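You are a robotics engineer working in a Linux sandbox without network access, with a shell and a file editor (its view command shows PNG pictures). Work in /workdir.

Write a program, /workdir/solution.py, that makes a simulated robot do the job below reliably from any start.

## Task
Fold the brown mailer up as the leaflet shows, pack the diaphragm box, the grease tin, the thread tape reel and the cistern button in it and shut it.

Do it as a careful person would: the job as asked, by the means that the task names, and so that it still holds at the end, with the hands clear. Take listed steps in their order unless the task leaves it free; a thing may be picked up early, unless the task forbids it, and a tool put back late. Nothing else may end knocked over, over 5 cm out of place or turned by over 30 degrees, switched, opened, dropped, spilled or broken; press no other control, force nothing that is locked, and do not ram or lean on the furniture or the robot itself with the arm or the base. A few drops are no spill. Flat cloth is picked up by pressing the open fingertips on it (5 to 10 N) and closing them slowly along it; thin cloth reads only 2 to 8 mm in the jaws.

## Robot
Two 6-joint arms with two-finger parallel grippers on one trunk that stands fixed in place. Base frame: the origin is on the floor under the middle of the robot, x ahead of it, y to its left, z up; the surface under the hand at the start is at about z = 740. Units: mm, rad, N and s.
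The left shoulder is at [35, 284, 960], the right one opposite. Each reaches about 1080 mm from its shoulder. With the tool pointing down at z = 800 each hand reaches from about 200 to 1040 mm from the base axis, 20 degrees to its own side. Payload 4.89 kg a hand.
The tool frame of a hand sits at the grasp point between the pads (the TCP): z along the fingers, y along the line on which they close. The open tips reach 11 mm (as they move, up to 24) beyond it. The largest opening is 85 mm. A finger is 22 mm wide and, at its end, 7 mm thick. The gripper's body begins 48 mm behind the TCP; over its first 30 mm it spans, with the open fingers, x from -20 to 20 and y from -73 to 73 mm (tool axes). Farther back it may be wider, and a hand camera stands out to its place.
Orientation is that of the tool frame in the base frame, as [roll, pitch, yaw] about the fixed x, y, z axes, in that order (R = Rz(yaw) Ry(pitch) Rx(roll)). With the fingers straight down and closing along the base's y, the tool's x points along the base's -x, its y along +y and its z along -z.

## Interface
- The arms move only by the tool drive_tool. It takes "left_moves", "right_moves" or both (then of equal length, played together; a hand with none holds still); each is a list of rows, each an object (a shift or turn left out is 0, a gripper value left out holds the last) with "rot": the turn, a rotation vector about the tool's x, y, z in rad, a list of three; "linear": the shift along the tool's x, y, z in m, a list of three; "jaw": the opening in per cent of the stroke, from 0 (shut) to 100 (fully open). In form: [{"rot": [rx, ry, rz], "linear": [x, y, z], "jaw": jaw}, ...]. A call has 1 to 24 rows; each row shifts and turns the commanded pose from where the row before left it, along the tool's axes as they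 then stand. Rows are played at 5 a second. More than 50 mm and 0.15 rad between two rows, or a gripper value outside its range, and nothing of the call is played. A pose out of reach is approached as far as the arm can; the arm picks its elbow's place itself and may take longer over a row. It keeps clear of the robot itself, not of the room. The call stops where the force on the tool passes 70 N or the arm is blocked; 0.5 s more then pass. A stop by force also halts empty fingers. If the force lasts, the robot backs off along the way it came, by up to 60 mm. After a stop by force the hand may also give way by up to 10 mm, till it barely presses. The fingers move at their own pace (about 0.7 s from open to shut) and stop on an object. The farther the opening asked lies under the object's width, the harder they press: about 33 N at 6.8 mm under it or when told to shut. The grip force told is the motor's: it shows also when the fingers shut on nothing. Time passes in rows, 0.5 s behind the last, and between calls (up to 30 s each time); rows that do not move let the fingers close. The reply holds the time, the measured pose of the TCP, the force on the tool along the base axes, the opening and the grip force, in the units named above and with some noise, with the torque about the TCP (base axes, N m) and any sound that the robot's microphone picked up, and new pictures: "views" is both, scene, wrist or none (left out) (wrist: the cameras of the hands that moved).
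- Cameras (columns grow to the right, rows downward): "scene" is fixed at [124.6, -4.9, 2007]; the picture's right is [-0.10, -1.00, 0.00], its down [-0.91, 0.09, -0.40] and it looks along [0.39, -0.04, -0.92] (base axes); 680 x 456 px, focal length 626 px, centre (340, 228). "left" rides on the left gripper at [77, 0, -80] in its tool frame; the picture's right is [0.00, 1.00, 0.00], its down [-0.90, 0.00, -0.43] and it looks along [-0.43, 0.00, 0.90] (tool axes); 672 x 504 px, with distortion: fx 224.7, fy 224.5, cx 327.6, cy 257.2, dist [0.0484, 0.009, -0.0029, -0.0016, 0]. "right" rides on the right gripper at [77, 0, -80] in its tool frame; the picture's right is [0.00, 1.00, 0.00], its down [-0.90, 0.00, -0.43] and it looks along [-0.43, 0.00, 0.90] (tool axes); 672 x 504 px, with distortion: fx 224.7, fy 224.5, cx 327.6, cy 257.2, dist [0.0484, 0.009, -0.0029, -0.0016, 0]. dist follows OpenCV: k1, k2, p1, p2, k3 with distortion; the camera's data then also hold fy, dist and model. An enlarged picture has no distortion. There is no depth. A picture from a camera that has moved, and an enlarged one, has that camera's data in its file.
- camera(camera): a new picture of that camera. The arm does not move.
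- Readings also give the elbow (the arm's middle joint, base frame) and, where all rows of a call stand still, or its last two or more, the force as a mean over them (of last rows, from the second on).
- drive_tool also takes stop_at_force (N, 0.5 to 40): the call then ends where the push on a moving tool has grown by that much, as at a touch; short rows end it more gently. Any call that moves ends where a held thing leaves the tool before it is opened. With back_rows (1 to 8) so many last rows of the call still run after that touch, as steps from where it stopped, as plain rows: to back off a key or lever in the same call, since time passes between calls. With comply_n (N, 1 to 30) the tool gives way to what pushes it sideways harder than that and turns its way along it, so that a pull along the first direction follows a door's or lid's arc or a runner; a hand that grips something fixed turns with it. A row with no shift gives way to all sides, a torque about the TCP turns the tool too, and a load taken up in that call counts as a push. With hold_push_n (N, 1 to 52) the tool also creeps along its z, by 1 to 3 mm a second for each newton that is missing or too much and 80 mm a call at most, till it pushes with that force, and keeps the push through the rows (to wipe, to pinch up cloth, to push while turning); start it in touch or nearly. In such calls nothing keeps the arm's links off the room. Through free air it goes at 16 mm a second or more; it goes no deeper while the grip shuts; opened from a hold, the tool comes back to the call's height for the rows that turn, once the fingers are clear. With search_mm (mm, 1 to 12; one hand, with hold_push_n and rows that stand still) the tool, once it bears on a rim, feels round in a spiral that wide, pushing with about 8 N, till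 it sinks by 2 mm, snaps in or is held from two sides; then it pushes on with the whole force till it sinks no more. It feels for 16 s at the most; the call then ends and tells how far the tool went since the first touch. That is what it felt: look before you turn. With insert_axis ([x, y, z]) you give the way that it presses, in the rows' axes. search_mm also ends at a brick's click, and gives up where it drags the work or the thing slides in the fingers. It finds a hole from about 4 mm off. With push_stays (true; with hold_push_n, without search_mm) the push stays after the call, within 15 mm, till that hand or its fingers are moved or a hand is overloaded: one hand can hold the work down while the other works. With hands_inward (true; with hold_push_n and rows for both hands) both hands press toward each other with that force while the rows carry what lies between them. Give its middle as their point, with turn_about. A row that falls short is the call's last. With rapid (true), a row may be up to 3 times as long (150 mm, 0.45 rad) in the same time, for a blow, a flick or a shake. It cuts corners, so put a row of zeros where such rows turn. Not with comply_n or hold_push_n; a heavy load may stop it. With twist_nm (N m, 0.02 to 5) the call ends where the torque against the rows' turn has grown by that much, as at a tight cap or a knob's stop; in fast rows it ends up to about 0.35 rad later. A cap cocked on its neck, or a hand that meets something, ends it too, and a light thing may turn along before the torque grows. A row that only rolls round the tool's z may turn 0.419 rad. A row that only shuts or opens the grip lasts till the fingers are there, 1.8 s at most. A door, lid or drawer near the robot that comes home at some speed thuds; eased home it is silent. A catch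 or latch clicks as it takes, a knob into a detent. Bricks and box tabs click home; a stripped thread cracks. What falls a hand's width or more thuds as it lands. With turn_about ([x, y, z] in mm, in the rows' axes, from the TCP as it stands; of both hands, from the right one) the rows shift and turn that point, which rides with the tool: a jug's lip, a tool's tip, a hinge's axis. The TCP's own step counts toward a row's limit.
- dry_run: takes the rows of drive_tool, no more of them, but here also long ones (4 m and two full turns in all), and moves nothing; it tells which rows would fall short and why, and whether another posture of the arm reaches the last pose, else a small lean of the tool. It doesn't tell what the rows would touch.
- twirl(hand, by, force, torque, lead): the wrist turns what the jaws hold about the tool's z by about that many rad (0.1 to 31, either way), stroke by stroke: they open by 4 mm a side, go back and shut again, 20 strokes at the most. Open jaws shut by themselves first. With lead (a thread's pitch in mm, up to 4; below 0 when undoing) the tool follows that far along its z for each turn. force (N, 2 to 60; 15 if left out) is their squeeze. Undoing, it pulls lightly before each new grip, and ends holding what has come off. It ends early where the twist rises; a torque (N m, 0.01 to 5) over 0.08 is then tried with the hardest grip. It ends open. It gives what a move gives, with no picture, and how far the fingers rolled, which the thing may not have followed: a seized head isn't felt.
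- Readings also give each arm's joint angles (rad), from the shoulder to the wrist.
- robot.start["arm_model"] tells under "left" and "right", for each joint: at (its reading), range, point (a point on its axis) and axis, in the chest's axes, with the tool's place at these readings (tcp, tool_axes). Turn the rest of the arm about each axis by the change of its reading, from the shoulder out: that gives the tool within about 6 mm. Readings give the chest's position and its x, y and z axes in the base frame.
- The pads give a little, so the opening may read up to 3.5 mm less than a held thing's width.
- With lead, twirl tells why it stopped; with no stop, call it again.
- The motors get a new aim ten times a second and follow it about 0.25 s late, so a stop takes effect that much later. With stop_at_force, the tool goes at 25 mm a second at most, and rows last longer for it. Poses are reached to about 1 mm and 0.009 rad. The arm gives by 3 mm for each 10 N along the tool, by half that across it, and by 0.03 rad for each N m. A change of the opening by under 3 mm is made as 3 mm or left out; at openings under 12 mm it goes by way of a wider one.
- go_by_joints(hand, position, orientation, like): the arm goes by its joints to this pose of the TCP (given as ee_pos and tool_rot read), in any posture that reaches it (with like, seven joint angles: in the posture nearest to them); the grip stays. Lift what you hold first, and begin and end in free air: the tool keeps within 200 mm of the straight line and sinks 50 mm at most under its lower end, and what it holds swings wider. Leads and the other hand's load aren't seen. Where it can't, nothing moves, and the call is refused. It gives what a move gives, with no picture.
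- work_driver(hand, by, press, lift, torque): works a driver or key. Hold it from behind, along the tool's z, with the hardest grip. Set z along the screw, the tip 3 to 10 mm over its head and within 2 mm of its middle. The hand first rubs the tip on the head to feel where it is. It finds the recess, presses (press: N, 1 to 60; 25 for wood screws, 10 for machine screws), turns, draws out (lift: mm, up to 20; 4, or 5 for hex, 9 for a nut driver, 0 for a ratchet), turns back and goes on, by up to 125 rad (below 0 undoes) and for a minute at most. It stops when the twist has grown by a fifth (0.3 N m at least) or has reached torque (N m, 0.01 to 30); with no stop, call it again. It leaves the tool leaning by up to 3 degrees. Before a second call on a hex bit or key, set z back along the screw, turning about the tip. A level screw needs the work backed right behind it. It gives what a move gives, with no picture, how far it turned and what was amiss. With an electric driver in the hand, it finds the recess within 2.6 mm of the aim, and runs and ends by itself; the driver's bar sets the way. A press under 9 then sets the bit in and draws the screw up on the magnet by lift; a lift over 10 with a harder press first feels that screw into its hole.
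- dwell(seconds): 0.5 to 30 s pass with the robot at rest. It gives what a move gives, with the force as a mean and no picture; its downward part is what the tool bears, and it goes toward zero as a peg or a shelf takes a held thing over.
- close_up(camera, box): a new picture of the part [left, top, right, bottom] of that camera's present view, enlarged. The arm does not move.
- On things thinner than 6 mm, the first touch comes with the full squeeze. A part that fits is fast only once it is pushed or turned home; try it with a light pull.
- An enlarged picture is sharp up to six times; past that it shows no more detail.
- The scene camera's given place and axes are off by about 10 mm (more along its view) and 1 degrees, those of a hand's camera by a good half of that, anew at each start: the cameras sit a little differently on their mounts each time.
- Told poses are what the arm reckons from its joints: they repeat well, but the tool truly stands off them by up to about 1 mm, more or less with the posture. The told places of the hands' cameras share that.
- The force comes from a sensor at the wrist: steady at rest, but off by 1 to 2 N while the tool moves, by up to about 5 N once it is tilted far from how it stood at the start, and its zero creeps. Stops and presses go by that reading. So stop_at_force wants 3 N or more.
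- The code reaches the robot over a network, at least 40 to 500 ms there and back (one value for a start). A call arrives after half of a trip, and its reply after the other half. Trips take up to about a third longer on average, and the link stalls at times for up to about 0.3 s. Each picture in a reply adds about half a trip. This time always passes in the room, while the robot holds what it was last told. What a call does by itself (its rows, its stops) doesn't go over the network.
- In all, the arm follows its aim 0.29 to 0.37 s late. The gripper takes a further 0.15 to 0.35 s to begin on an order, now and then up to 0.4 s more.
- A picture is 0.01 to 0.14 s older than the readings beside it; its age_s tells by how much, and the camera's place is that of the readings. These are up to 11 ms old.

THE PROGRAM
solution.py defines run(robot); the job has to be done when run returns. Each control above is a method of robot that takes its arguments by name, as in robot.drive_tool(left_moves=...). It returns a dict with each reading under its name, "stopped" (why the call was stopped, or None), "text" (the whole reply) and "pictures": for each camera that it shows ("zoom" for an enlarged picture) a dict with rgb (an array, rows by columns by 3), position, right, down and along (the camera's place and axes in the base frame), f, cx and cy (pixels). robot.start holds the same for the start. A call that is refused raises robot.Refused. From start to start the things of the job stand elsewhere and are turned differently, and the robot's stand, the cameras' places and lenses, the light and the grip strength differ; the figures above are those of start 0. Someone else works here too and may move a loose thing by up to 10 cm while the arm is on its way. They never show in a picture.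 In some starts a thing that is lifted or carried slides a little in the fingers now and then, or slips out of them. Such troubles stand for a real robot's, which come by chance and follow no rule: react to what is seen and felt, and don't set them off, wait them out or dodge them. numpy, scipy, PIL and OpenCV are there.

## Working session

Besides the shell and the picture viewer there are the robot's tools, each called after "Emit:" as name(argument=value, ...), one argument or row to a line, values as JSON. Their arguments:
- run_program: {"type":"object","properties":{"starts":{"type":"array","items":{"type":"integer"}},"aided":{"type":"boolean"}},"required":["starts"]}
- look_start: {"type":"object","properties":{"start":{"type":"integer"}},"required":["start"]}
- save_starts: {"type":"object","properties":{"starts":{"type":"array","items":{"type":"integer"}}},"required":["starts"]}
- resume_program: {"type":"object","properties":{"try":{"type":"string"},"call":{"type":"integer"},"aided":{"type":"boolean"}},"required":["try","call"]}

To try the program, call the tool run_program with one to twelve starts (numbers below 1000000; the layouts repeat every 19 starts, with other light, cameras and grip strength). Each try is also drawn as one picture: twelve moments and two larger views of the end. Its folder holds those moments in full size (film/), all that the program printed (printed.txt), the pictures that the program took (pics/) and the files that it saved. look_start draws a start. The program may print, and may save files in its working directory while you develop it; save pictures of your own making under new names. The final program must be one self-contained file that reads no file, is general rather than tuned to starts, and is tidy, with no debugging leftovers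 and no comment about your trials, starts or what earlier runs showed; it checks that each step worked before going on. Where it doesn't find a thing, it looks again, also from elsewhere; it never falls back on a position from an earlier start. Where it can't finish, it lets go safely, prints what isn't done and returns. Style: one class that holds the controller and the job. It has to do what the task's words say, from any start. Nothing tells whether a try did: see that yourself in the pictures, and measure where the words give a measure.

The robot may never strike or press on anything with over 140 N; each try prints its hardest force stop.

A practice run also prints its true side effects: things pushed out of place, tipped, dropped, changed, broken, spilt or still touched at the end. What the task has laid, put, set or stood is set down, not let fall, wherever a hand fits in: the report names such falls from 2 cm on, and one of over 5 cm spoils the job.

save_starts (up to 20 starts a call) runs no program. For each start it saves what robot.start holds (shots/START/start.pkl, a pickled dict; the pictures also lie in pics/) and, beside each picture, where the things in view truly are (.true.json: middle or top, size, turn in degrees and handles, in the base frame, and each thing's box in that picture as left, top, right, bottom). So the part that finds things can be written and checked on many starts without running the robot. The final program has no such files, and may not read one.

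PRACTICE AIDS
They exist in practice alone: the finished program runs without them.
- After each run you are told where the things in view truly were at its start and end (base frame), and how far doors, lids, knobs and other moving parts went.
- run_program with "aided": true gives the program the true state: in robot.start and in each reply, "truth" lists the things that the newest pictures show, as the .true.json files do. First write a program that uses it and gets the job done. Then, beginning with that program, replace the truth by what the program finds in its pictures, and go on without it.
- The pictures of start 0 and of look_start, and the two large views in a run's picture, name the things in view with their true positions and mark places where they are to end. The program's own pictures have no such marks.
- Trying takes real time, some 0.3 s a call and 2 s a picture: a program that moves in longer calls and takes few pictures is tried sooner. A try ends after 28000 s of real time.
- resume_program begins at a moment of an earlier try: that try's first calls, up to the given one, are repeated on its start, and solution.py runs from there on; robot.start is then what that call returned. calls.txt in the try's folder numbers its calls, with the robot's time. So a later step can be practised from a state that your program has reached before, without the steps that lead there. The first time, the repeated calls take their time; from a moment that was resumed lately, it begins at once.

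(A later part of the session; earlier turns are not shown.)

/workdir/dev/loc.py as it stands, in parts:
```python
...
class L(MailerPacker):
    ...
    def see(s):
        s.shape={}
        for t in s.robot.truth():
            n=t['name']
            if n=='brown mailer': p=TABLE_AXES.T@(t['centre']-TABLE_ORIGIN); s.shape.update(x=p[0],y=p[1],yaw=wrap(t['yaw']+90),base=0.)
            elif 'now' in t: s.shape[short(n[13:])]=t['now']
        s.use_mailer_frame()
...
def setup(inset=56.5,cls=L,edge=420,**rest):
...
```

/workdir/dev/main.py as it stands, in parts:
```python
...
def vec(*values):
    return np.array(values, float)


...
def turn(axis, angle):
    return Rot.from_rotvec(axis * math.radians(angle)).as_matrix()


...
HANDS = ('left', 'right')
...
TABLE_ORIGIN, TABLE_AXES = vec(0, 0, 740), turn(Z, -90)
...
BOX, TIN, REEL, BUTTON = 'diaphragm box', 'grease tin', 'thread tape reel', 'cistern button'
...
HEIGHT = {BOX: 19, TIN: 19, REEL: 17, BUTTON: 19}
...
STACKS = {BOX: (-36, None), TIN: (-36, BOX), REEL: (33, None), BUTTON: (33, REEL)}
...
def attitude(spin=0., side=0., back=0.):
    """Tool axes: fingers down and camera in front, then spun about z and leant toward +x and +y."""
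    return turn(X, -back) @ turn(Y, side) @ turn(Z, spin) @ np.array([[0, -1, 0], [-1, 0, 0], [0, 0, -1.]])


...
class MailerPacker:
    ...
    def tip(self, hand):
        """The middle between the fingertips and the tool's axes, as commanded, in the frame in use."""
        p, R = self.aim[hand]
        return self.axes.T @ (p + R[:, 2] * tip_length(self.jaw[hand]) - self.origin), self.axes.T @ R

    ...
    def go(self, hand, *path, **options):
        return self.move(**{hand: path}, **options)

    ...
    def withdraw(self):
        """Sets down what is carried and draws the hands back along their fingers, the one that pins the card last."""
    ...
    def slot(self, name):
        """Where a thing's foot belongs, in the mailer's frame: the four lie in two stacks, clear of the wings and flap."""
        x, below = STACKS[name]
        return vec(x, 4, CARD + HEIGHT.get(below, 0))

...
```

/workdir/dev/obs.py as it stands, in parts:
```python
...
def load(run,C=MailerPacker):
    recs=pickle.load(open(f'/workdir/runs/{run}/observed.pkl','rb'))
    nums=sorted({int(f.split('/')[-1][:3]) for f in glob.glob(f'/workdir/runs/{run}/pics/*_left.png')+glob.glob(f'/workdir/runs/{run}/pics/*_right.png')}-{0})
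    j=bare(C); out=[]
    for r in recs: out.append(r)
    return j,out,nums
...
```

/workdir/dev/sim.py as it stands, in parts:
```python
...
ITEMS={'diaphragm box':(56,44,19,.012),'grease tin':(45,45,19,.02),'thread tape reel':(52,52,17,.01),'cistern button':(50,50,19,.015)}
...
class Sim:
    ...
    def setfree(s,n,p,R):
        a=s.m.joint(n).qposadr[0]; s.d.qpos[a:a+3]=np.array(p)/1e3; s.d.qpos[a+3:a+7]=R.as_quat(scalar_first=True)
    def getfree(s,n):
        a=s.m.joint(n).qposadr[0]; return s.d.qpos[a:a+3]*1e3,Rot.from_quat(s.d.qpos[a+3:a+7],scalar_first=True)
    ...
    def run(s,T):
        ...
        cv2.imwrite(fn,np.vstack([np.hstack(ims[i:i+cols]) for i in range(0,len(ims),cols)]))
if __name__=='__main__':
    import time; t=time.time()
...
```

```bash
cd /workdir; wc -l dev/sim.py dev/loc.py; cat dev/loc.py; sed -n 1,200p dev/sim.py
```

```text
  238 dev/sim.py
   35 dev/loc.py
  273 total
"""Runs main's methods on the local stand-in, with perfect sight."""
from sim import Sim
from main import *
NAMES = {'front wall': 'front', 'back wall': 'back', 'tuck flap': 'flap'}
def short(n): return NAMES.get(n, n.replace('lid wing', 'wing').replace('outer wall', 'wall').replace('wall top', 'top').replace('inner wall', 'lining'))
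class S(Sim):
    def reply(s,stopped,truth=True):
        r=super().reply(stopped,truth); r['text']='click, click' if r['sound'] else ''; return r
class L(MailerPacker):
    verbose=True
    def see(s):
        s.shape={}
        for t in s.robot.truth():
            n=t['name']
            if n=='brown mailer': p=TABLE_AXES.T@(t['centre']-TABLE_ORIGIN); s.shape.update(x=p[0],y=p[1],yaw=wrap(t['yaw']+90),base=0.)
            elif 'now' in t: s.shape[short(n[13:])]=t['now']
        s.use_mailer_frame()
    def observe(s,*r):
        s.see(); c=vec(s.shape['x'],s.shape['y'],0); s.use_table_frame()
        s.move(*[[(c+(k*185,-15,170),attitude(0,k*22),0)] for k in SIDES]); s.see()
    def move(s,*a,**k):
        r=super().move(*a,**k)
        if s.verbose:
            import sys; f=sys._getframe(1)
            while f.f_code.co_name in('go','move'): f=f.f_back
            s.robot.state(f'{f.f_code.co_name}:{f.f_lineno}')
        return r
def setup(inset=56.5,cls=L,edge=420,**rest):
    full={n:rest[short(n).replace(' ','_')] for n in __import__('sim').PAN if short(n).replace(' ','_') in rest}
    r=S(edge=edge,pose=(edge+inset,50,-90),rest={k:v for k,v in full.items() if v>0})
    for n,a in full.items():
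        if a<0:
            i=r.names.index(n); r.mn[i]=a/.58-8; r.d.qpos[r.qa[i]]=math.radians(a)
    r.run(.3); r.rec=20
    j=cls(r); j.edge=edge; j.verbose=False; j.observe(); j.verbose=True; r.state('start'); return j
"""Local stand-in for the robot: MuJoCo mailer with plastic creases + two floating grippers."""
import numpy as np, mujoco, math, cv2, pickle
from scipy.spatial.transform import Rotation as Rot
from scipy.spatial import ConvexHull
class Refused(Exception): pass
EAR=[(89.8,59.6),(138,59.6),(141.8,63.5),(141.8,86),(117,100.5),(89.8,102.5)]
WING=[(81.9,106.5),(88,107.8),(94,111.2),(100.8,117.8),(107.5,127),(114,138.5),(120.5,152),(120.5,193),(81.9,207)]
FL=[(77,214),(77,233.5),(75.5,242),(71.2,248.5),(64,253.8),(55.8,255.4)]
def rect(x0,x1,y0,y1): return [(x0,y0),(x1,y0),(x1,y1),(x0,y1)]
def panels():
    P={'base':(None,None,None,rect(-93.3,93.3,-56.5,56.5),0)}
    P['front wall']=('base',(0,-56.5),(-1,0),rect(-89.8,89.8,-104.4,-56.5),180)
    P['back wall']=('base',(0,56.5),(1,0),rect(-89.8,89.8,56.5,104.4),180)
    P['lid']=('back wall',(0,104.4),(1,0),rect(-81.9,81.9,104.4,214),164)
    P['tuck flap']=('lid',(0,214),(1,0),FL+[(-x,y) for x,y in FL[::-1]],156)
    for n,s in(('right',1),('left',-1)):
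        m=lambda L,t=1:[(s*x,t*y) for x,y in L]
        P[n+' front ear']=('front wall',(s*89.8,0),(0,-s),m(EAR,-1),43)
        P[n+' back ear']=('back wall',(s*89.8,0),(0,-s),m(EAR),43)
        P[n+' lid wing']=('lid',(s*81.9,0),(0,-s),m(WING),70)
        P[n+' outer wall']=('base',(s*93.3,0),(0,-s),m(rect(93.3,141.3,-58,58)),113)
        P[n+' wall top']=(n+' outer wall',(s*141.3,0),(0,-s),m(rect(141.3,148.1,-53.7,53.7)),107)
        P[n+' inner wall']=(n+' wall top',(s*148.1,0),(0,-s),m([(148.1,-53.5),(193,-51),(193,51),(148.1,53.5)]),107)
    return P
PAN=panels()
ITEMS={'diaphragm box':(56,44,19,.012),'grease tin':(45,45,19,.02),'thread tape reel':(52,52,17,.01),'cistern button':(50,50,19,.015)}
def f(*v): return ' '.join(f'{x:.6g}' for u in v for x in np.ravel(u))
def bar(a,b,wx,t,extra=''):
    a=np.array(a,float);b=np.array(b,float);d=b-a;L=np.linalg.norm(d);c=(a+b)/2
    return f'<geom class="g" type="box" pos="{f(0,c/1e3)}" size="{f(wx/2e3,t/2e3,L/2e3+.002)}" euler="{-math.atan2(d[0],d[1])} 0 0" {extra}/>'
def xml(edge,mu_t,mu_p,mu_c):
    asset='';
    def body(n):
        nonlocal asset
        par,piv,ax,poly,L=PAN[n]; k=n.replace(' ','_')
        V=[(x/1e3,y/1e3,z/1e3) for x,y in poly for z in(-1.5,1.5)]
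        if len(poly)==4 and 'inner' not in n:
            V=np.array(V);g=f'<geom name="{k}" class="c" type="box" pos="{f(V.mean(0))}" size="{f(np.ptp(V,axis=0)/2)}"/>'
        else:
            asset+=f'<mesh name="{k}" vertex="{f(V)}"/>'; g=f'<geom name="{k}" class="c" type="mesh" mesh="{k}"/>'
        j='<freejoint name="base"/>' if par is None else f'<joint name="{k}" pos="{f(piv[0]/1e3,piv[1]/1e3,0)}" axis="{f(ax,0)}" range="-1.5 3.0" limited="true" armature="2e-5" damping="{L*2e-5}" frictionloss=".001" solreffriction=".004 1" solimpfriction=".999 .9999 .001" solreflimit=".004 1"/>'
        return f'<body name="{k}">{j}{g}'+''.join(body(c) for c in PAN if PAN[c][0]==n)+'</body>'
    mail=body('base'); hands='';eq='';act=''
    for h in('left','right'):
        fing=''
        for s,e in(('a',0),('b',math.pi)):
            n=h+s
            fing+=f'''<body euler="0 0 {e}" gravcomp="1"><body pos="0 .0306 -.0835" gravcomp="1"><joint name="{n}1" axis="1 0 0" armature=".005" damping=".1" range="0 .82" limited="true" solreflimit=".005 1" solimplimit=".95 .99 .001"/>{bar((0,0),(31.5,-4.1),18,11,f'name="{n}drv"')}
<body name="{n}coup" pos="0 .0315 -.0041" gravcomp="1"><joint name="{n}3" axis="1 0 0" armature=".001" range="-1.57 0" limited="true" solreflimit=".005 1" solimplimit=".95 .99 .001"/>{bar((0,0),(6.1,47.6),18,11,f'name="{n}coup"')}</body></body>
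<body pos="0 .0132 -.0775" gravcomp="1"><joint name="{n}4" axis="1 0 0" armature=".001" stiffness=".2" springref="2.62" damping=".00125" range="-.297 .82" limited="true"/>{bar((0,0),(37,44),39,10,f'name="{n}link"')}
<body name="{n}fol" pos="0 .037 .044" gravcomp="1"><joint name="{n}2" axis="1 0 0" armature=".001" range="-.873 .873" limited="true" solreflimit=".005 1" solimplimit=".95 .99 .001"/>
<geom name="{n}pad" class="g" type="box" pos="0 -.00375 .02575" size=".011 .00375 .01875" rgba=".2 .2 .25 1" conaffinity="{8 if s=='a' else 0}" contype="{2 if s=='a' else 10}"/>{bar((0,0),(18,-6.5),27,11,f'name="{n}fol"')}{bar((3,3),(3,31),16,6,f'name="{n}fol2"')}</body></body></body>'''
            eq+=f'<connect anchor="0 .018 -.0065" body1="{n}fol" body2="{n}coup" solimp=".95 .99 .001" solref=".005 1"/>'
        eq+=f'<joint joint1="{h}b1" joint2="{h}a1" solref=".004 1" solimp=".99 .999 .001"/>'
        act+=f'<position name="{h}" joint="{h}a1" kp="120" forcerange="-4.4 4.4"/>'
        hands+=f'''<body name="{h}" gravcomp="1"><freejoint name="{h}"/><inertial pos="0 0 0" mass="1.5" diaginertia=".01 .01 .01"/>
<geom name="{h}palm" class="g" type="box" pos="0 0 -.078" size=".03 .0375 .015"/><geom name="{h}body" class="g" type="cylinder" pos="0 0 -.2" size=".04 .11"/>
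<geom name="{h}cam" class="g" type="box" pos=".068 0 -.095" size=".026 .023 .014"/><geom name="{h}box" class="g" type="box" pos="-.05 0 -.133" size=".012 .017 .018"/>{fing}</body>'''
    items=''
    for n,(a,b,c,m) in ITEMS.items():
        g=f'type="box" size="{f(a/2e3,b/2e3,c/2e3)}"' if a!=b else f'type="cylinder" size="{f(a/2e3,c/2e3)}"'
        items+=f'<body name="{n}"><freejoint name="{n}"/><geom name="{n}" {g} mass="{m}" rgba=".3 .5 .9 1" friction=".4" contype="1" conaffinity="7"/></body>'
    return f'''<mujoco><compiler angle="radian"/><option timestep=".001" integrator="implicitfast" cone="elliptic" impratio="5"><flag multiccd="enable"/></option>
<default><geom solref=".004 1" solimp=".95 .99 .001"/><default class="c"><geom density="137" friction="{mu_c}" rgba=".75 .55 .3 1" contype="1" conaffinity="7"/></default>
<default class="g"><geom mass=".01" friction="{mu_p}" priority="2" rgba=".4 .4 .4 1" contype="2" conaffinity="0"/></default></default>
<asset>{asset}</asset><worldbody><geom name="table" type="box" pos="{edge/1e3+.35} 0 .72" size=".35 .8 .02" friction="{mu_t}" priority="1" rgba=".6 .62 .65 1" conaffinity="7"/>{mail}{hands}{items}</worldbody>
<equality>{eq}</equality><actuator>{act}</actuator></mujoco>'''
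def short(n):
    import re
    if '_' in n: return ''.join(w[0] for w in n.split('_')).upper()
    return re.sub('^(l|r)(?:eft|ight)(?:[ab](?=pad|fol|link|coup|drv))?',lambda m:m.group(1).upper()+'.',n)
def q_of(w): return math.atan2(37,44)-math.asin((w/2-5.7)/57.49)
def w_of(q): return 2*(57.49*math.sin(math.atan2(37,44)-q)+5.7)
class Sim:
    Refused=Refused
    def __init__(s,edge=420,pose=None,rest={},items=None,mu_t=.4,mu_p=.5,mu_c=.7,stiff=1.,setk=.55):
        s.m=mujoco.MjModel.from_xml_string(xml(edge,mu_t,mu_p,mu_c)); s.d=mujoco.MjData(s.m); s.edge=edge; s.stiff=stiff; s.setk=setk
        m,d=s.m,s.d; pose=pose or (edge+56.5,0,-90)
        s.setfree('base',(pose[0],pose[1],741.5),Rot.from_euler('z',pose[2],degrees=True))
        s.names=[n for n in PAN if n!='base']; s.J=np.array([m.joint(n.replace(' ','_')).id for n in s.names]); s.qa=m.jnt_qposadr[s.J]
        s.Lc=np.array([PAN[n][4] for n in s.names])/1e3; s.mx=np.zeros(len(s.J)); s.latched={}; s.cr=s.mx*0
        for n,a in rest.items(): i=s.names.index(n); s.mx[i]=(a+8)/.53; d.qpos[s.qa[i]]=math.radians(a)
        for i,(n,v) in enumerate(ITEMS.items()):
            p=(items or {}).get(n,(edge+100+100*(i%2),450*(1 if i<2 else -1),0)); s.setfree(n,(p[0],p[1],(p[3] if len(p)>3 else 740)+v[2]/2),Rot.from_euler('z',p[2],degrees=True))
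        s.cmd={};s.aim={};s.jaw={};s.jaim={}
        for h,y in(('left',200),('right',-200)):
            R=Rot.from_euler('xyz',[math.pi,0,math.pi]); p=np.array([550.,y,1040]); s.setfree(h,p,R); s.cmd[h]=(p,R); s.aim[h]=(p,R); s.jaw[h]=85;s.jaim[h]=85
        s.curl=0; s.hist=[]; s.frames=[]; s.rec=None; s.F={h:np.zeros(3) for h in s.cmd}; s.maxF=0; s.touch={}; s.calls=0; s.log=[]; s.sound=None
        s.crease(); mujoco.mj_forward(m,d); s.run(.3); s.start=s.reply(None,True)
    def setfree(s,n,p,R):
        a=s.m.joint(n).qposadr[0]; s.d.qpos[a:a+3]=np.array(p)/1e3; s.d.qpos[a+3:a+7]=R.as_quat(scalar_first=True)
    def getfree(s,n):
        a=s.m.joint(n).qposadr[0]; return s.d.qpos[a:a+3]*1e3,Rot.from_quat(s.d.qpos[a+3:a+7],scalar_first=True)
    def ang(s): return dict(zip(s.names,np.degrees(s.d.qpos[s.qa])))
    def crease(s,dt=.01):
        th=np.degrees(s.d.qpos[s.qa]); s.mx=np.maximum(s.mx,th); mx=np.maximum(s.mx,8); quick=np.maximum(0,.53*mx-4-4*np.minimum(1,mx/100))*(s.mx>8)
        s.cr=np.maximum(s.cr,quick); s.cr+=dt/4*np.maximum(0,.59*th-2-s.cr)*(s.mx>10); rest=s.cr.copy()
        s.mn=np.minimum(getattr(s,'mn',th*0),th); rv=np.maximum(0,-s.mn-8)*.58; rest-=rv*np.maximum(0,1-s.mx/60)
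        M=s.stiff*s.Lc*(.7+.3*np.minimum(1,(np.maximum(mx,-s.mn)-8)/12)); k=M/np.radians(np.maximum(mx-quick,-s.mn-rv)); s.m.dof_frictionloss[s.m.jnt_dofadr[s.J]]=.04*M
        for n in('left','right'):
            i=[s.names.index(n+x) for x in(' outer wall',' wall top',' inner wall')]
            if n not in s.latched and abs(th[i[0]]-90)<5 and th[i].sum()>265 and th[i[1]]>70: s.latched[n]=1; s.sound='click'
            if n in s.latched: rest[i]=90;k[i]=3
        s.m.jnt_stiffness[s.J]=k; s.m.qpos_spring[s.qa]=np.radians(rest)
    def run(s,T):
        m,d=s.m,s.d
        for _ in range(int(round(T/.01))):
            s.hist.append((dict(s.cmd),dict(s.jaw))); s.hist=s.hist[-40:]; c=s.hist[max(0,len(s.hist)-20)][0]; jw=s.hist[0][1]; st=[]
            for h in s.cmd:
                p,R=s.aim[h]; v=(c[h][0]-p)*.11; w=(R.inv()*c[h][1]).as_rotvec()*.11; s.aim[h]=(p+v,R*Rot.from_rotvec(w))
                s.jaim[h]+=np.clip(jw[h]-s.jaim[h],-1.2,1.2); d.ctrl[m.actuator(h).id]=q_of(s.jaim[h] if s.jaim[h]>.1 else -5)
                j=m.joint(h); st.append((j.qposadr[0],j.dofadr[0],p/1e3,v/10,R.as_quat(scalar_first=True),w*100,h))
            e=np.zeros(3)
            for k in range(5):
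                for a,b,p,v,q,w,h in st:
                    mujoco.mju_subQuat(e,q,d.qpos[a+3:a+7])
                    d.qfrc_applied[b:b+3]=2200*(p+v*.002*k-d.qpos[a:a+3])+105*(v-d.qvel[b:b+3]); d.qfrc_applied[b+3:b+6]=33*(e+w*.002*k)+1.*(w-d.qvel[b+3:b+6])
                mujoco.mj_step(m,d,2)
            s.crease(); mujoco.mj_rnePostConstraint(m,d)
            for h in s.cmd:
                b=m.body(h).id; s.F[h]=.7*s.F[h]+.3*d.cfrc_ext[m.body_rootid==b,3:].sum(0); s.maxF=max(s.maxF,np.linalg.norm(s.F[h]))
            s.n=getattr(s,'n',0)+1
            if s.n%5==0:
                s.curl=max(s.curl,*[-math.degrees(d.qpos[m.joint(h+x+'3').qposadr[0]]) for h in s.cmd for x in 'ab'])
                for i in range(d.ncon):
                    g=d.contact[i].geom; a,b=m.geom(g[0]).name,m.geom(g[1]).name
                    if 'pad' in a and 'pad' in b: continue
                    if m.geom_contype[g[1]]&2: a,b=b,a
                    elif not m.geom_contype[g[0]]&2: continue
                    F=np.zeros(6); mujoco.mj_contactForce(m,d,i,F); k=short(a)+'>'+short(b); s.touch[k]=max(s.touch.get(k,0),F[0])
            if s.n%20==0: s.hands_gap(); s.near()
            if s.rec and s.n%s.rec==0: s.frames.append((d.time,d.qpos.copy()))
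    def hands_gap(s):
        m,d=s.m,s.d
        if not hasattr(s,'hg'): s.hg=[[g for g in range(m.ngeom) if m.body_rootid[m.geom_bodyid[g]]==m.body(h).id] for h in s.cmd]; s.gap=(99,'')
        A,B=s.hg; D=np.linalg.norm(d.geom_xpos[A][:,None]-d.geom_xpos[B][None],axis=2)-m.geom_rbound[A][:,None]-m.geom_rbound[B][None]
        for i,k in zip(*np.nonzero(D<.03)):
            v=mujoco.mj_geomDistance(m,d,A[i],B[k],.03,None)*1e3
            if v<min(29.9,s.gap[0]): s.gap=(v,m.geom(A[i]).name+'/'+m.geom(B[k]).name)
    def near(s):
        m,d=s.m,s.d
        if not hasattr(s,'ng'): s.ng=[g for h in s.hg for g in h if 'pad' not in m.geom(g).name and 'fol2' not in m.geom(g).name],[g for g in range(m.ngeom) if m.geom_contype[g]==1]; s.nr={}
        A,B=s.ng; D=np.linalg.norm(d.geom_xpos[A][:,None]-d.geom_xpos[B][None],axis=2)-m.geom_rbound[A][:,None]-m.geom_rbound[B][None]
        for i,k in zip(*np.nonzero(D<.005)):
            v=mujoco.mj_geomDistance(m,d,A[i],B[k],.006,None)*1e3
            if v<5 and v!=0:
                key=short(m.geom(A[i]).name)+'~'+short(m.geom(B[k]).name); s.nr[key]=min(s.nr.get(key,9),v)
    def truth(s):
        p,R=s.getfree('base'); M=R.as_matrix()
        T=[dict(name='brown mailer',centre=p.tolist(),yaw=math.degrees(math.atan2(M[1,0],M[0,0])),tilt=math.degrees(math.acos(min(1,M[2,2]))))]
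        T+=[dict(name='brown mailer '+n,now=a) for n,a in s.ang().items()]
        for n in ITEMS:
            p,R=s.getfree(n); M=R.as_matrix(); T.append(dict(name=n,centre=p.tolist(),yaw=math.degrees(math.atan2(M[1,0],M[0,0])),tilt=math.degrees(math.acos(min(1,M[2,2])))))
        return T
    def reply(s,stopped,truth=True):
        r=dict(clock=s.d.time,stopped=stopped,text='',truth=s.truth(),pictures={},sound=s.sound); s.sound=None
        for h in s.cmd:
            p,R=s.getfree(h); w=w_of(s.d.qpos[s.m.joint(h+'a1').qposadr[0]])
            r.update({h+'_ee_pos':p.tolist(),h+'_tool_rot':R.as_euler('xyz').tolist(),h+'_force':s.F[h].tolist(),h+'_grip_width':max(0,w),h+'_grasp_force':max(0,s.d.actuator_force[s.m.actuator(h).id]-.8)*7.5})
        return r
    def drive_tool(s,left_moves=None,right_moves=None,stop_at_force=None,views=None,**kw):
        assert not kw,kw
        mv={h:v for h,v in(('left',left_moves),('right',right_moves)) if v}; n=len(next(iter(mv.values()))); assert n<=24; s.calls+=1; s.run(.1)
        F0={h:s.F[h].copy() for h in mv}; stop=None
        for i in range(n):
            seg={};T=.2
            for h,v in mv.items():
                row=v[i]; l=np.array(row.get('linear',[0,0,0]))*1e3; w=np.array(row.get('rot',[0,0,0.]))
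                if np.linalg.norm(l)>50.01 or np.linalg.norm(w)>(.4191 if not w[:2].any() else .1501): raise Refused('row too long')
                seg[h]=(s.cmd[h][0],s.cmd[h][1],s.cmd[h][1].apply(l),w)
                if stop_at_force: T=max(T,np.linalg.norm(l)/25)
                if 'jaw' in row:
                    if all(not np.any(x[i].get('linear',0)) and not np.any(x[i].get('rot',0)) for x in mv.values()): T=max(T,.3+abs(row['jaw']*.85-s.jaw[h])/120)
                    s.jaw[h]=row['jaw']*.85
            K=int(T/.02+.5)
            for k in range(1,K+1):
                for h,(p,R,l,w) in seg.items(): s.cmd[h]=(p+l*k/K,R*Rot.from_rotvec(w*k/K))
                s.run(.02)
                for h in mv:
                    if np.linalg.norm(s.F[h])>70: stop='force passed 70 N'
                    if stop_at_force and np.linalg.norm(s.F[h]-F0[h])>stop_at_force: stop='the push grew by as much as was asked'
                if stop: break
            if stop:
                for h in mv: s.cmd[h]=s.getfree(h)
                break
            s.log.append({h:(s.cmd[h][0].copy(),s.cmd[h][1].as_matrix()) for h in s.cmd})
        s.run(.5)
        if s.getfree('base')[0][2]<650: raise RuntimeError('tray fell')
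        return s.reply(stop)
    def dwell(s,seconds): s.run(min(seconds,1)); s.crease(2*max(0,min(2,(seconds-1)/4.2))); return s.reply(None)
    def camera(s,camera): return s.reply(None)
    def save(s,fn): pickle.dump((s.d.qpos.copy(),s.mx,s.mn,s.cr,s.latched,s.cmd,s.jaw,s.edge),open(fn,'wb'))
    def load(s,fn):
        s.d.qpos[:],s.mx,s.mn,s.cr,s.latched,s.cmd,s.jaw,_=pickle.load(open(fn,'rb')); s.aim=dict(s.cmd); s.jaim=dict(s.jaw); s.hist=[]; s.crease(); s.run(.2); s.start=s.reply(None); return s
    def state(s,tag=''):
        t=s.truth()[0]; ab=lambda n:''.join(w[0] for w in n.split()).upper() if ' ' in n else n
        print(f"[{tag}] t={s.d.time:.1f} ({t['centre'][0]-s.edge:.1f},{t['centre'][1]:.1f},{t['centre'][2]-741.5:.1f}) yaw {t['yaw']:.1f} tilt {t['tilt']:.1f} |",' '.join(f'{ab(n)}={a:.0f}' for n,a in s.ang().items() if abs(a)>1.5),'| F',*[','.join(f'{v:.0f}' for v in s.F[h]) for h in s.cmd],'|',' '.join(f'{k}:{v:.0f}' for k,v in s.touch.items() if v>.05),f'CURL {s.curl:.0f}' if s.curl>3 else '',f'GAP {s.gap[0]:.0f} {s.gap[1]}' if s.gap[0]<30 else ''); s.nr and print('      near',*[f'{k}:{v:.0f}' for k,v in s.nr.items()]); s.nr={}; s.gap=(99,''); s.curl=0; s.touch={}
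    # ---- software renderer
    def faces(s):
        if hasattr(s,'_f'): return s._f
```

```bash
cd /workdir; nproc; free -g | head -2; for s in 135 140 144; do echo == $s; awk '/DROP/{n=NR} {l[NR]=$0} END{for(i=n;i<=n+22;i++) print l[i]}' runs/056_start$s/log.txt | grep -v observe | cut -c1-150; done; python3 - <<'E'
import re,glob,collections,numpy as np
S=collections.defaultdict(list)
for f in glob.glob('runs/05[256]_*/log.txt'):
    for l in open(f):
        m=re.search(r'spot (\w+) L\d+ (\S+) (\[.*?\]) err (\[.*?\]|None) *(tilt \d+)?',l)
        if m: S[m.group(1),m.group(5)].append(float(m.group(2)))
for k,v in sorted(S.items(),key=str): print(k,len(v),np.round(np.percentile(v,[0,2,10,50,100]),2))
E
```

```text
2
               total        used        free      shared  buff/cache   available
Mem:               3           0           3           0           0           3
== 135
463 DROP diaphragm box 115
466     STATE diap[-125    5   22] tilt 90
466 ERROR in stow let go
466 WITHDRAW
485     spot diap L25 0.00 NOT SEEN err None tilt 90
485     STATE diap[-125    5   22] tilt 90
485 find diaphragm box
493     spot diap L27 0.63 [-172   95    0] err [  9.   1. -12.] tilt 90
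493 stow diaphragm box
498     spot diap L28 0.50 [-173   87    0] err [  8.  -7. -12.] tilt 90
510     spot diap L29 0.39 NOT SEEN err None tilt 90
510 find diaphragm box
518     spot diap L31 0.68 [-170   94    0] err [  9.   1. -12.] tilt 90
524     spot diap L32 0.37 NOT SEEN err None tilt 90
524 find diaphragm box
532     spot diap L34 0.67 [-170   94    0] err [  9.   1. -12.] tilt 90
538     spot diap L35 0.38 NOT SEEN err None tilt 90
538 find diaphragm box
548     spot diap L37 0.67 [-170   94    0] err [ 10.   1. -12.] tilt 90
554     spot diap L38 0.37 NOT SEEN err None tilt 90
554 find diaphragm box
563     spot diap L40 0.68 [-170   95    0] err [  9.   2. -12.] tilt 90
== 140
702 DROP thread tape reel 107
705     STATE diap[-43   3  12] tilt 0 grea[-37   4  31] tilt 0 thre[104  -5  25] tilt 90
705 ERROR in stow let go
705 WITHDRAW
724     spot thre L45 0.00 NOT SEEN err None tilt 90
724     STATE diap[-43   3  12] tilt 0 grea[-37   4  31] tilt 0 thre[104  -5  25] tilt 90
724 find thread tape reel
732     spot thre L47 0.69 [50 88  0] err [ -0.   1. -16.] tilt 90
732 stow thread tape reel
736     spot thre L48 0.11 NOT SEEN err None tilt 90
736 find thread tape reel
744     spot thre L50 0.71 [50 88  0] err [ -0.   2. -16.] tilt 90
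749     spot thre L51 0.12 NOT SEEN err None tilt 90
749 find thread tape reel
757     spot thre L53 0.71 [50 88  0] err [  1.   2. -16.] tilt 90
763     spot thre L54 0.13 NOT SEEN err None tilt 90
763 find thread tape reel
770     spot thre L56 0.69 [50 88  0] err [  1.   2. -16.] tilt 90
775     spot thre L57 0.13 NOT SEEN err None tilt 90
775 find thread tape reel
783     spot thre L59 0.70 [50 88  0] err [ -0.   2. -16.] tilt 90
788     spot thre L60 0.12 NOT SEEN err None tilt 90
== 144
559 DROP grease tin 105
563     STATE diap[-42   5  12] tilt 0 grea[-73  -1  42] tilt 71
563 ERROR in stow let go
563 WITHDRAW
584     spot grea L35 0.32 NOT SEEN err None tilt 71
584     STATE diap[-42   5  12] tilt 0 grea[-73  -1  42] tilt 71
584 find grease tin
591     spot grea L37 0.53 [-104   90    0] err [ 28.  -1. -32.] tilt 71
591 stow grease tin
591 park grease tin
591 ERROR in park the grease tin could not be set aside
591 ERROR in stow the grease tin could not be set aside
591 WITHDRAW
607     spot grea L40 0.34 NOT SEEN err None tilt 71
607     STATE diap[-42   5  12] tilt 0 grea[-73  -1  42] tilt 71
607 find grease tin
613     spot grea L42 0.53 [-104   90    0] err [ 27.  -1. -32.] tilt 71
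613 stow grease tin
613 park grease tin
613 ERROR in park the grease tin could not be set aside
613 ERROR in stow the grease tin could not be set aside
('cist', 'tilt 16') 1 [0.65 0.65 0.65 0.65 0.65]
('cist', None) 89 [0.72 0.75 0.79 0.88 0.94]
('diap', 'tilt 180') 2 [0.89 0.89 0.89 0.9  0.9 ]
('diap', 'tilt 90') 50 [0.5  0.63 0.67 0.67 0.68]
('diap', None) 127 [0.51 0.79 0.84 0.88 0.92]
('grea', 'tilt 180') 2 [0.82 0.82 0.83 0.85 0.88]
('grea', 'tilt 71') 8 [0.52 0.52 0.53 0.54 0.55]
('grea', None) 119 [0.86 0.88 0.91 0.93 0.96]
('thre', 'tilt 180') 6 [0.88 0.88 0.89 0.92 0.94]
('thre', 'tilt 90') 50 [0.69 0.69 0.69 0.7  0.71]
('thre', None) 81 [0.83 0.86 0.86 0.92 0.94]
```

```bash
cd /workdir/dev; export PYTHONPATH=$PYTHONPATH:.; cat > rake.py <<'E'
"""Local Monte Carlo: drops by the side wall, then the rake."""
import sys, pickle, time, mujoco
from loc import *
from sim import ITEMS
def tray():
    rest = dict(front=90, back=90)
    for h in HANDS:
        rest.update({f'{h}_{p}': 90 for p in ('wall', 'top', 'lining', 'front_ear', 'back_ear')})
    class Q(L): verbose = False
    import io, contextlib
    with contextlib.redirect_stdout(io.StringIO()):
        j = setup(90, Q, **rest)
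    j.verbose = False; j.robot.rec = None
    return j
def put(j, name, p, R=None, v=(0, 0, 0), w=(0, 0, 0)):
    r = j.robot; A = TABLE_AXES @ j.axes
    r.setfree(name, TABLE_ORIGIN + TABLE_AXES @ (j.origin + j.axes @ p), Rot.from_matrix(A @ (np.eye(3) if R is None else R) @ turn(Z, 90)))
    a = r.m.joint(name).dofadr[0]; r.d.qvel[a:a + 3] = A @ vec(*v) / 1e3; r.d.qvel[a + 3:a + 6] = w
def where(j, name):
    p, R = j.robot.getfree(name)
    return j.axes.T @ (TABLE_AXES.T @ (p - TABLE_ORIGIN) - j.origin), math.degrees(math.acos(np.clip(R.as_matrix()[2, 2], -1, 1)))
def flat(j, name):
    p, t = where(j, name); return min(t, 180 - t) < 18 and p[2] < 45
def text(j, names): return ' '.join(f'{n[:4]}{np.int32(np.round(where(j, n)[0]))}/{where(j, n)[1]:.0f}' for n in names)
def snapshot(j): r = j.robot; return r.d.qpos.copy()
if __name__ == '__main__':
    j = tray(); r = j.robot; q0 = snapshot(j); rng = np.random.default_rng(0); bad = []; names = list(STACKS); t0 = time.time()
    for k in range(240):
        i = k % 4; name = names[i]; side = -1 if i < 2 else 1
        r.d.qpos[:] = q0; r.d.qvel[:] = 0; j.see()
        for n in names[:i]: put(j, n, j.slot(n) + HEIGHT[n] / 2 * Z)
        x = rng.uniform(70, 135)
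        put(j, name, vec(side * x, rng.uniform(-8, 2), 70.5 + HEIGHT[name] / 2), turn(X, rng.normal(0, 3)) @ turn(Y, rng.normal(0, 3)), (-side * rng.uniform(60, 180), 0, 0))
        r.run(1.5); j.see()
        if not flat(j, name): bad.append((name, snapshot(j))); print(k, round(x), text(j, names[:i + 1]))
    print(len(bad), time.time() - t0); pickle.dump(bad, open('/tmp/bad.pkl', 'wb'))
E
timeout 550 python3 rake.py | tail -90
```

```text
0 111 diap[-114   -6   22]/90
1 129 diap[-36   4  12]/0 grea[-119    0   20]/31
3 81 diap[-36   4  12]/0 grea[-36   4  31]/0 thre[33  4 12]/0 cist[71 -5 42]/65
5 95 diap[-35   4  12]/0 grea[-65   2  27]/119
6 115 diap[-36   4  12]/0 grea[-36   4  31]/0 thre[114 -11  26]/90
7 90 diap[-36   4  12]/0 grea[-36   4  31]/0 thre[33  4 12]/0 cist[73 -5 42]/74
9 128 diap[-36   4  12]/0 grea[-119   -2   20]/33
11 80 diap[-36   4  12]/0 grea[-36   4  31]/0 thre[33  4 12]/0 cist[ 70 -13  40]/63
12 96 diap[-90  -5  60]/0
14 111 diap[-36   4  12]/0 grea[-36   4  31]/0 thre[114  -3  26]/90
15 98 diap[-36   4  12]/0 grea[-36   4  31]/0 thre[33  4 11]/0 cist[91 -2 60]/0
16 119 diap[-118   -3   22]/90
22 110 diap[-36   4  12]/0 grea[-36   4  31]/0 thre[112 -18  26]/90
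25 86 diap[-36   4  12]/0 grea[-70   0  41]/65
27 123 diap[-36   4  12]/0 grea[-36   4  31]/0 thre[33  4 11]/0 cist[118  47  25]/90Traceback (most recent call last):
  File "/workdir/dev/rake.py", line 34, in <module>
    r.run(1.5); j.see()
                ~~~~~^^
  File "/workdir/dev/loc.py", line 13, in see
    for t in s.robot.truth():
             ~~~~~~~~~~~~~^^
  File "/workdir/dev/sim.py", line 153, in truth
    p,R=s.getfree(n); M=R.as_matrix(); T.append(dict(name=n,centre=p.tolist(),yaw=math.degrees(math.atan2(M[1,0],M[0,0])),tilt=math.degrees(math.acos(min(1,M[2,2])))))
                                                                                                                                            ~~~~~~~~~^^^^^^^^^^^^^^^
ValueError: math domain error
```

```bash
cd /workdir/dev; export PYTHONPATH=$PYTHONPATH:.; sed -i 's/math.acos(min(1,M\[2,2\]))/math.acos(np.clip(M[2,2],-1,1))/g' sim.py; sed -i 's/range(240)/range(160)/' rake.py; timeout 570 python3 rake.py | sed 's/diap\[-36   4  12\]\/0 //; s/grea\[-36   4  31\]\/0 //; s/thre\[33  4 1[12]\]\/0 //' | tail -90 | column -c 200
```

```text
bash: column: command not found
```

```bash
cd /workdir/dev; export PYTHONPATH=$PYTHONPATH:.; ls -la /tmp/bad.pkl; cat > rake2.py <<'E'
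from rake import *
j = tray(); r = j.robot; out = []
for name, q in pickle.load(open('/tmp/bad.pkl', 'rb')):
    r.d.qpos[:] = q; mujoco.mj_forward(r.m, r.d); j.see(); out.append(text(j, [name]))
print(len(out)); print(' | '.join(sorted(out)))
E
(ls /tmp/bad.pkl || timeout 500 python3 rake.py > /tmp/rake.out); tail -1 /tmp/rake.out; python3 rake2.py
```

```text
-rw-r--r-- 1 agent agent 46759 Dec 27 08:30 /tmp/bad.pkl
/tmp/bad.pkl
68
cist[ 48 -14  45]/90 | cist[ 54 -18  29]/128 | cist[ 54 -19  28]/134 | cist[ 58 -12  29]/128 | cist[ 58 -14  27]/136 | cist[ 61 -28  28]/90 | cist[ 69 -14  41]/59 | cist[ 70 -13  40]/63 | cist[114 -10  25]/90 | cist[116 -10  25]/90 | cist[116 -61  25]/90 | cist[118  47  25]/90 | cist[130  30  25]/90 | cist[47 -6 45]/90 | cist[61 -6 29]/125 | cist[62  0 43]/39 | cist[65 -6 44]/43 | cist[70 -4 42]/59 | cist[71 -5 42]/65 | cist[71 -9 41]/67 | cist[72 -8 41]/71 | cist[73 -5 42]/74 | cist[91 -2 60]/0 | diap[-111   -2   22]/90 | diap[-112    0   22]/90 | diap[-114   -6   22]/90 | diap[-114   -7   22]/90 | diap[-118   -3   22]/90 | diap[-120    1   22]/90 | diap[-61  -2  25]/90 | diap[-61  -2  25]/90 | diap[-62   1  25]/90 | diap[-62   2  25]/90 | diap[-70  -4  25]/90 | diap[-89   1  60]/0 | diap[-90   1  60]/0 | diap[-90  -5  60]/0 | diap[-91   1  60]/0 | diap[-92  -3  60]/0 | grea[-111  -36   23]/90 | grea[-112   11   22]/90 | grea[-119    0   20]/31 | grea[-119   -2   20]/30 | grea[-119   -2   20]/33 | grea[-46 -17  44]/90 | grea[-61   0  31]/141 | grea[-63   2  27]/123 | grea[-64  -2  44]/42 | grea[-64  -5  27]/116 | grea[-64  -5  27]/126 | grea[-65   1  27]/122 | grea[-65   2  27]/119 | grea[-65  -4  27]/122 | grea[-65  -5  27]/122 | grea[-70   0  41]/65 | grea[-70 -11  41]/65 | grea[-72  -6  41]/69 | grea[-72 -12  41]/69 | grea[-73   0  41]/74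 | grea[-73  -3  41]/74 | grea[-90   1  60]/0 | grea[-90  -8  60]/0 | thre[112 -18  26]/90 | thre[113   0  26]/90 | thre[114  -3  26]/90 | thre[114 -11  26]/90 | thre[114 -12  26]/90 | thre[130 -42  26]/90tail: cannot open '/tmp/rake.out' for reading: No such file or directory
```

```bash
cd /workdir/dev; export PYTHONPATH=$PYTHONPATH:.; cat > rake3.py <<'E'
from rake import *
from multiprocessing import Pool
def topple(self, side, y=0, x0=75, x1=38, low=33, dz=2):
    R, hand = attitude(back=-18), HANDS[side > 0]
    for start, end in ((x0, x1), (103, 150)):
        self.go(hand, ((side * start, y, 85), R, 0), speed=400, rate=42)
        self.go(hand, ((side * start, y, low), R), speed=25, stop_at_force=4)
        z = self.tip(hand)[0][2]
        self.go(hand, ((side * end, y, z - dz), R), speed=25, stop_at_force=10)
        self.go(hand, ((self.tip(hand)[0][0], y, 85), R))
J = None
def trial(case):
    global J
    if J is None:
        J = tray(); J.home = dict(J.robot.cmd), dict(J.aim), dict(J.jaw)
    j, r = J, J.robot; name, q = case; names = list(STACKS)[:list(STACKS).index(name) + 1]
    r.d.qpos[:] = q; r.d.qvel[:] = 0; r.cmd = dict(j.home[0]); r.aim = dict(r.cmd); r.hist = []; j.aim = dict(j.home[1]); r.run(.2); j.see(); r.maxF = 0
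    o = j.origin.copy(); s = text(j, [name])
    for k in range(2):
        try: topple(j, -1 if name in (BOX, TIN) else 1)
        except RuntimeError as e: s += f' ERR {e}'; j.withdraw()
        j.see(); s += ' -> ' + text(j, names[-2:] if STACKS[name][1] else [name])
        if flat(j, name): break
    return f"{'ok ' if flat(j, name) else 'BAD'} {s} F{r.maxF:.0f} tray{np.linalg.norm(j.origin - o):.0f}"
if __name__ == '__main__':
    bad = pickle.load(open('/tmp/bad.pkl', 'rb')); t0 = time.time()
    with Pool(2) as p: out = p.map(trial, bad)
    for l in sorted(out, key=lambda l: l[4:]): print(re.sub(r'\[ +', '[', re.sub(' +', ' ', l)))
    print(sum(l.startswith('ok') for l in out), len(out), time.time() - t0)
E
timeout 570 python3 rake3.py
```

```text
ok cist[48 -14 45]/90 -> thre[28 9 11]/0 cist[59 -31 25]/34 -> thre[24 11 11]/0 cist[60 -25 12]/0 F14 tray5
BAD cist[54 -18 29]/128 -> thre[32 5 12]/0 cist[44 -26 26]/140 -> thre[32 6 12]/0 cist[31 -30 25]/147 F14 tray1
BAD cist[55 -17 27]/136 -> thre[31 5 12]/0 cist[45 -25 26]/140 -> thre[31 6 12]/0 cist[31 -30 25]/147 F14 tray1
ok cist[56 -15 28]/129 -> thre[30 4 12]/0 cist[40 -14 30]/180 F13 tray0
ok cist[58 -14 27]/136 -> thre[31 5 12]/0 cist[40 -14 30]/180 F13 tray0
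BAD cist[61 -28 28]/90 -> thre[28 6 12]/0 cist[38 -27 26]/142 -> thre[27 6 12]/0 cist[28 -30 25]/147 F14 tray2
BAD cist[69 -14 41]/59 -> thre[36 8 12]/0 cist[60 -11 45]/90 -> thre[45 10 12]/0 cist[60 -32 37]/134 F13 tray0
BAD cist[70 -13 40]/63 -> thre[30 2 12]/0 cist[59 -3 45]/93 -> thre[29 3 12]/0 cist[60 -7 44]/85 F13 tray0
BAD cist[114 -10 25]/90 -> thre[33 4 11]/0 cist[125 -2709 -586060]/90 -> thre[33 4 11]/0 cist[140 -6157 -3162241]/90 F14 tray0
ok cist[116 -10 25]/90 -> thre[33 4 11]/0 cist[122 -36 9]/180 F15 tray0
BAD cist[116 -61 25]/90 -> thre[33 4 11]/0 cist[116 -596 -21237]/92 -> thre[33 4 11]/0 cist[132 -4022 -1342129]/89 F14 tray0
BAD cist[118 47 25]/90 -> thre[33 4 11]/0 cist[110 220 25]/90 -> thre[33 4 11]/0 cist[112 182 25]/90 F14 tray0
BAD cist[130 30 25]/90 -> thre[33 4 11]/0 cist[132 -13 25]/90 -> thre[33 4 11]/0 cist[127 -11 25]/90 F14 tray1
ok cist[47 -6 45]/90 -> thre[28 9 11]/0 cist[59 -31 25]/33 -> thre[23 12 11]/0 cist[60 -25 12]/0 F14 tray5
ok cist[61 -7 29]/125 -> thre[32 5 12]/0 cist[39 -11 30]/180 F13 tray0
ok cist[62 0 43]/39 -> thre[33 4 12]/0 cist[56 6 29]/0 F13 tray0
BAD cist[65 -6 44]/43 -> thre[33 4 12]/0 cist[63 -6 44]/41 -> thre[32 4 12]/0 cist[61 -5 43]/38 F14 tray0
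BAD cist[70 -4 42]/59 -> thre[32 4 12]/0 cist[66 -29 35]/69 -> thre[28 6 11]/0 cist[64 -31 30]/72 F13 tray2
BAD cist[71 -5 42]/65 -> thre[32 4 12]/0 cist[63 -30 35]/55 -> thre[24 10 11]/0 cist[59 -27 25]/34 F13 tray2
BAD cist[71 -9 41]/67 -> thre[32 5 12]/0 cist[52 -36 37]/55 -> thre[32 5 12]/0 cist[52 -36 37]/56 F14 tray0
BAD cist[72 -8 41]/71 -> thre[24 5 12]/0 cist[44 -28 24]/150 -> thre[23 5 12]/0 cist[34 -30 24]/147 F14 tray2
BAD cist[73 -5 42]/74 -> thre[31 4 12]/0 cist[59 -30 37]/41 -> thre[30 5 12]/0 cist[60 -32 34]/46 F14 tray0
BAD cist[91 -2 60]/0 -> thre[33 4 12]/0 cist[71 -6 41]/67 -> thre[32 5 12]/0 cist[58 -30 37]/42 F14 tray5
ok diap[-111 -2 22]/90 -> diap[-139 -4 9]/180 F14 tray0
ok diap[-112 0 22]/90 -> diap[-140 -1 9]/180 F14 tray0
BAD diap[-114 -6 22]/90 -> diap[-158 -4 22]/90 -> diap[-157 -4 22]/90 F13 tray0
BAD diap[-114 -7 22]/90 -> diap[-158 -6 22]/90 -> diap[-159 -5 22]/90 F13 tray0
BAD diap[-118 -3 22]/90 -> diap[-157 -1 22]/90 -> diap[-170 -1 22]/90 F13 tray0
ok diap[-120 1 22]/90 -> diap[-152 2 9]/180 F13 tray0
ok diap[-61 -2 25]/90 -> diap[-29 -2 12]/180 F14 tray2
ok diap[-61 -2 25]/90 -> diap[-30 -1 12]/180 F14 tray1
ok diap[-62 1 25]/90 -> diap[-30 1 12]/180 F14 tray1
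ok diap[-62 2 25]/90 -> diap[-31 1 12]/180 F14 tray1
ok diap[-70 -4 25]/90 -> diap[-38 -3 12]/180 F13 tray1
ok diap[-89 1 60]/0 -> diap[-31 -13 12]/180 F13 tray9
ok diap[-90 1 60]/0 -> diap[-64 -8 25]/90 -> diap[-33 -14 12]/180 F13 tray11
ok diap[-90 -5 60]/0 -> diap[-66 -11 25]/90 -> diap[-34 -13 12]/180 F13 tray9
BAD diap[-91 1 60]/0 -> diap[-63 -22 31]/67 -> diap[-53 -26 25]/90 F14 tray7
BAD diap[-92 -3 60]/0 -> diap[-58 -25 25]/90 -> diap[-60 -22 25]/90 F14 tray6
BAD grea[-111 -36 23]/90 -> diap[-36 4 12]/0 grea[-129 -2824 -709198]/88 -> diap[-36 4 12]/0 grea[-160 -6098 -3440508]/94 F14 tray0
BAD grea[-112 11 22]/90 -> diap[-36 4 12]/0 grea[-141 12 23]/90 -> diap[-36 4 12]/0 grea[-154 13 22]/90 F14 tray0
ok grea[-119 -1 19]/30 -> diap[-36 4 12]/0 grea[-119 -1 9]/0 F13 tray0
ok grea[-119 -1 20]/31 -> diap[-36 4 12]/0 grea[-118 -1 9]/0 F13 tray0
ok grea[-119 -1 20]/33 -> diap[-36 4 12]/0 grea[-119 -1 9]/0 F13 tray0
BAD grea[-46 -17 44]/90 -> diap[-36 5 12]/0 grea[-34 -34 42]/104 -> diap[-36 5 12]/0 grea[-33 -34 42]/107 F14 tray1
ok grea[-61 0 31]/141 -> diap[-33 4 12]/0 grea[-36 0 31]/180 F13 tray1
BAD grea[-63 2 27]/123 -> diap[-31 4 12]/0 grea[-62 2 26]/135 -> diap[-29 4 12]/0 grea[-61 1 25]/137 F13 tray63
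ok grea[-64 -2 44]/42 -> diap[-36 4 12]/0 grea[-63 -1 44]/39 -> diap[-35 4 12]/0 grea[-61 2 31]/16 F13 tray0
BAD grea[-64 -5 27]/116 -> diap[-31 4 12]/0 grea[-62 -6 26]/135 -> diap[-29 4 12]/0 grea[-62 -7 25]/138 F14 tray64
BAD grea[-64 -5 27]/126 -> diap[-31 4 12]/0 grea[-63 -6 26]/133 -> diap[-30 5 12]/0 grea[-62 -7 25]/137 F13 tray65
BAD grea[-65 1 27]/122 -> diap[-31 4 12]/0 grea[-63 1 26]/133 -> diap[-30 4 12]/0 grea[-62 1 25]/136 F14 tray65
BAD grea[-65 2 27]/119 -> diap[-32 4 12]/0 grea[-63 1 26]/133 -> diap[-30 4 12]/0 grea[-62 1 25]/136 F14 tray65
BAD grea[-65 -4 27]/122 -> diap[-32 4 12]/0 grea[-63 -4 26]/133 -> diap[-30 5 12]/0 grea[-62 -5 25]/136 F14 tray65
BAD grea[-65 -5 27]/122 -> diap[-32 4 12]/0 grea[-63 -6 26]/133 -> diap[-30 4 12]/0 grea[-62 -7 25]/137 F14 tray65
BAD grea[-70 0 41]/65 -> diap[-35 6 12]/0 grea[-61 -3 44]/86 -> diap[-34 8 12]/0 grea[-43 -1 44]/90 F14 tray1
BAD grea[-70 -11 41]/65 -> diap[-35 4 12]/0 grea[-69 9 41]/58 -> diap[-34 6 12]/0 grea[-61 7 44]/85 F14 tray0
BAD grea[-72 -6 41]/69 -> diap[-34 5 12]/0 grea[-61 -17 44]/98 -> diap[-33 3 12]/0 grea[-61 -20 44]/92 F13 tray0
BAD grea[-72 -12 41]/69 -> diap[-35 4 12]/0 grea[-41 -31 43]/87 -> diap[-35 4 12]/0 grea[-22 -34 44]/40 F14 tray0
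BAD grea[-73 0 41]/74 -> diap[-35 7 12]/0 grea[-61 -4 44]/87 -> diap[-34 9 12]/0 grea[-61 0 44]/88 F14 tray1
BAD grea[-73 -3 41]/73 -> diap[-35 6 12]/0 grea[-61 -8 44]/89 -> diap[-34 7 12]/0 grea[-38 -8 44]/90 F14 tray1
BAD grea[-90 1 60]/0 -> diap[-36 4 12]/0 grea[-69 -2 41]/61 -> diap[-35 5 12]/0 grea[-61 -5 44]/87 F14 tray5
BAD grea[-90 -8 60]/0 -> diap[-36 4 12]/0 grea[-72 -10 41]/69 -> diap[-36 6 12]/0 grea[-61 -13 30]/160 F14 tray5
BAD thre[112 -18 26]/90 -> thre[111 -1167 -94298]/84 -> thre[73 -4674 -1741929]/92 F14 tray0
BAD thre[113 0 26]/90 -> thre[124 53 26]/90 -> thre[119 36 26]/90 F14 tray0
BAD thre[114 -3 26]/90 -> thre[105 -2166 -360246]/91 -> thre[77 -5647 -2601550]/89 F14 tray0
BAD thre[114 -11 26]/90 -> thre[112 -2637 -549110]/89 -> thre[107 -6099 -3075618]/89 F14 tray0
BAD thre[114 -12 26]/90 -> thre[109 -1538 -169431]/86 -> thre[75 -5068 -2028783]/89 F14 tray0
BAD thre[130 -42 26]/90 -> thre[115 -1536 -178876]/72 -> thre[21 -4967 -2061152]/93 F14 tray0
23 68 135.48630237579346
```

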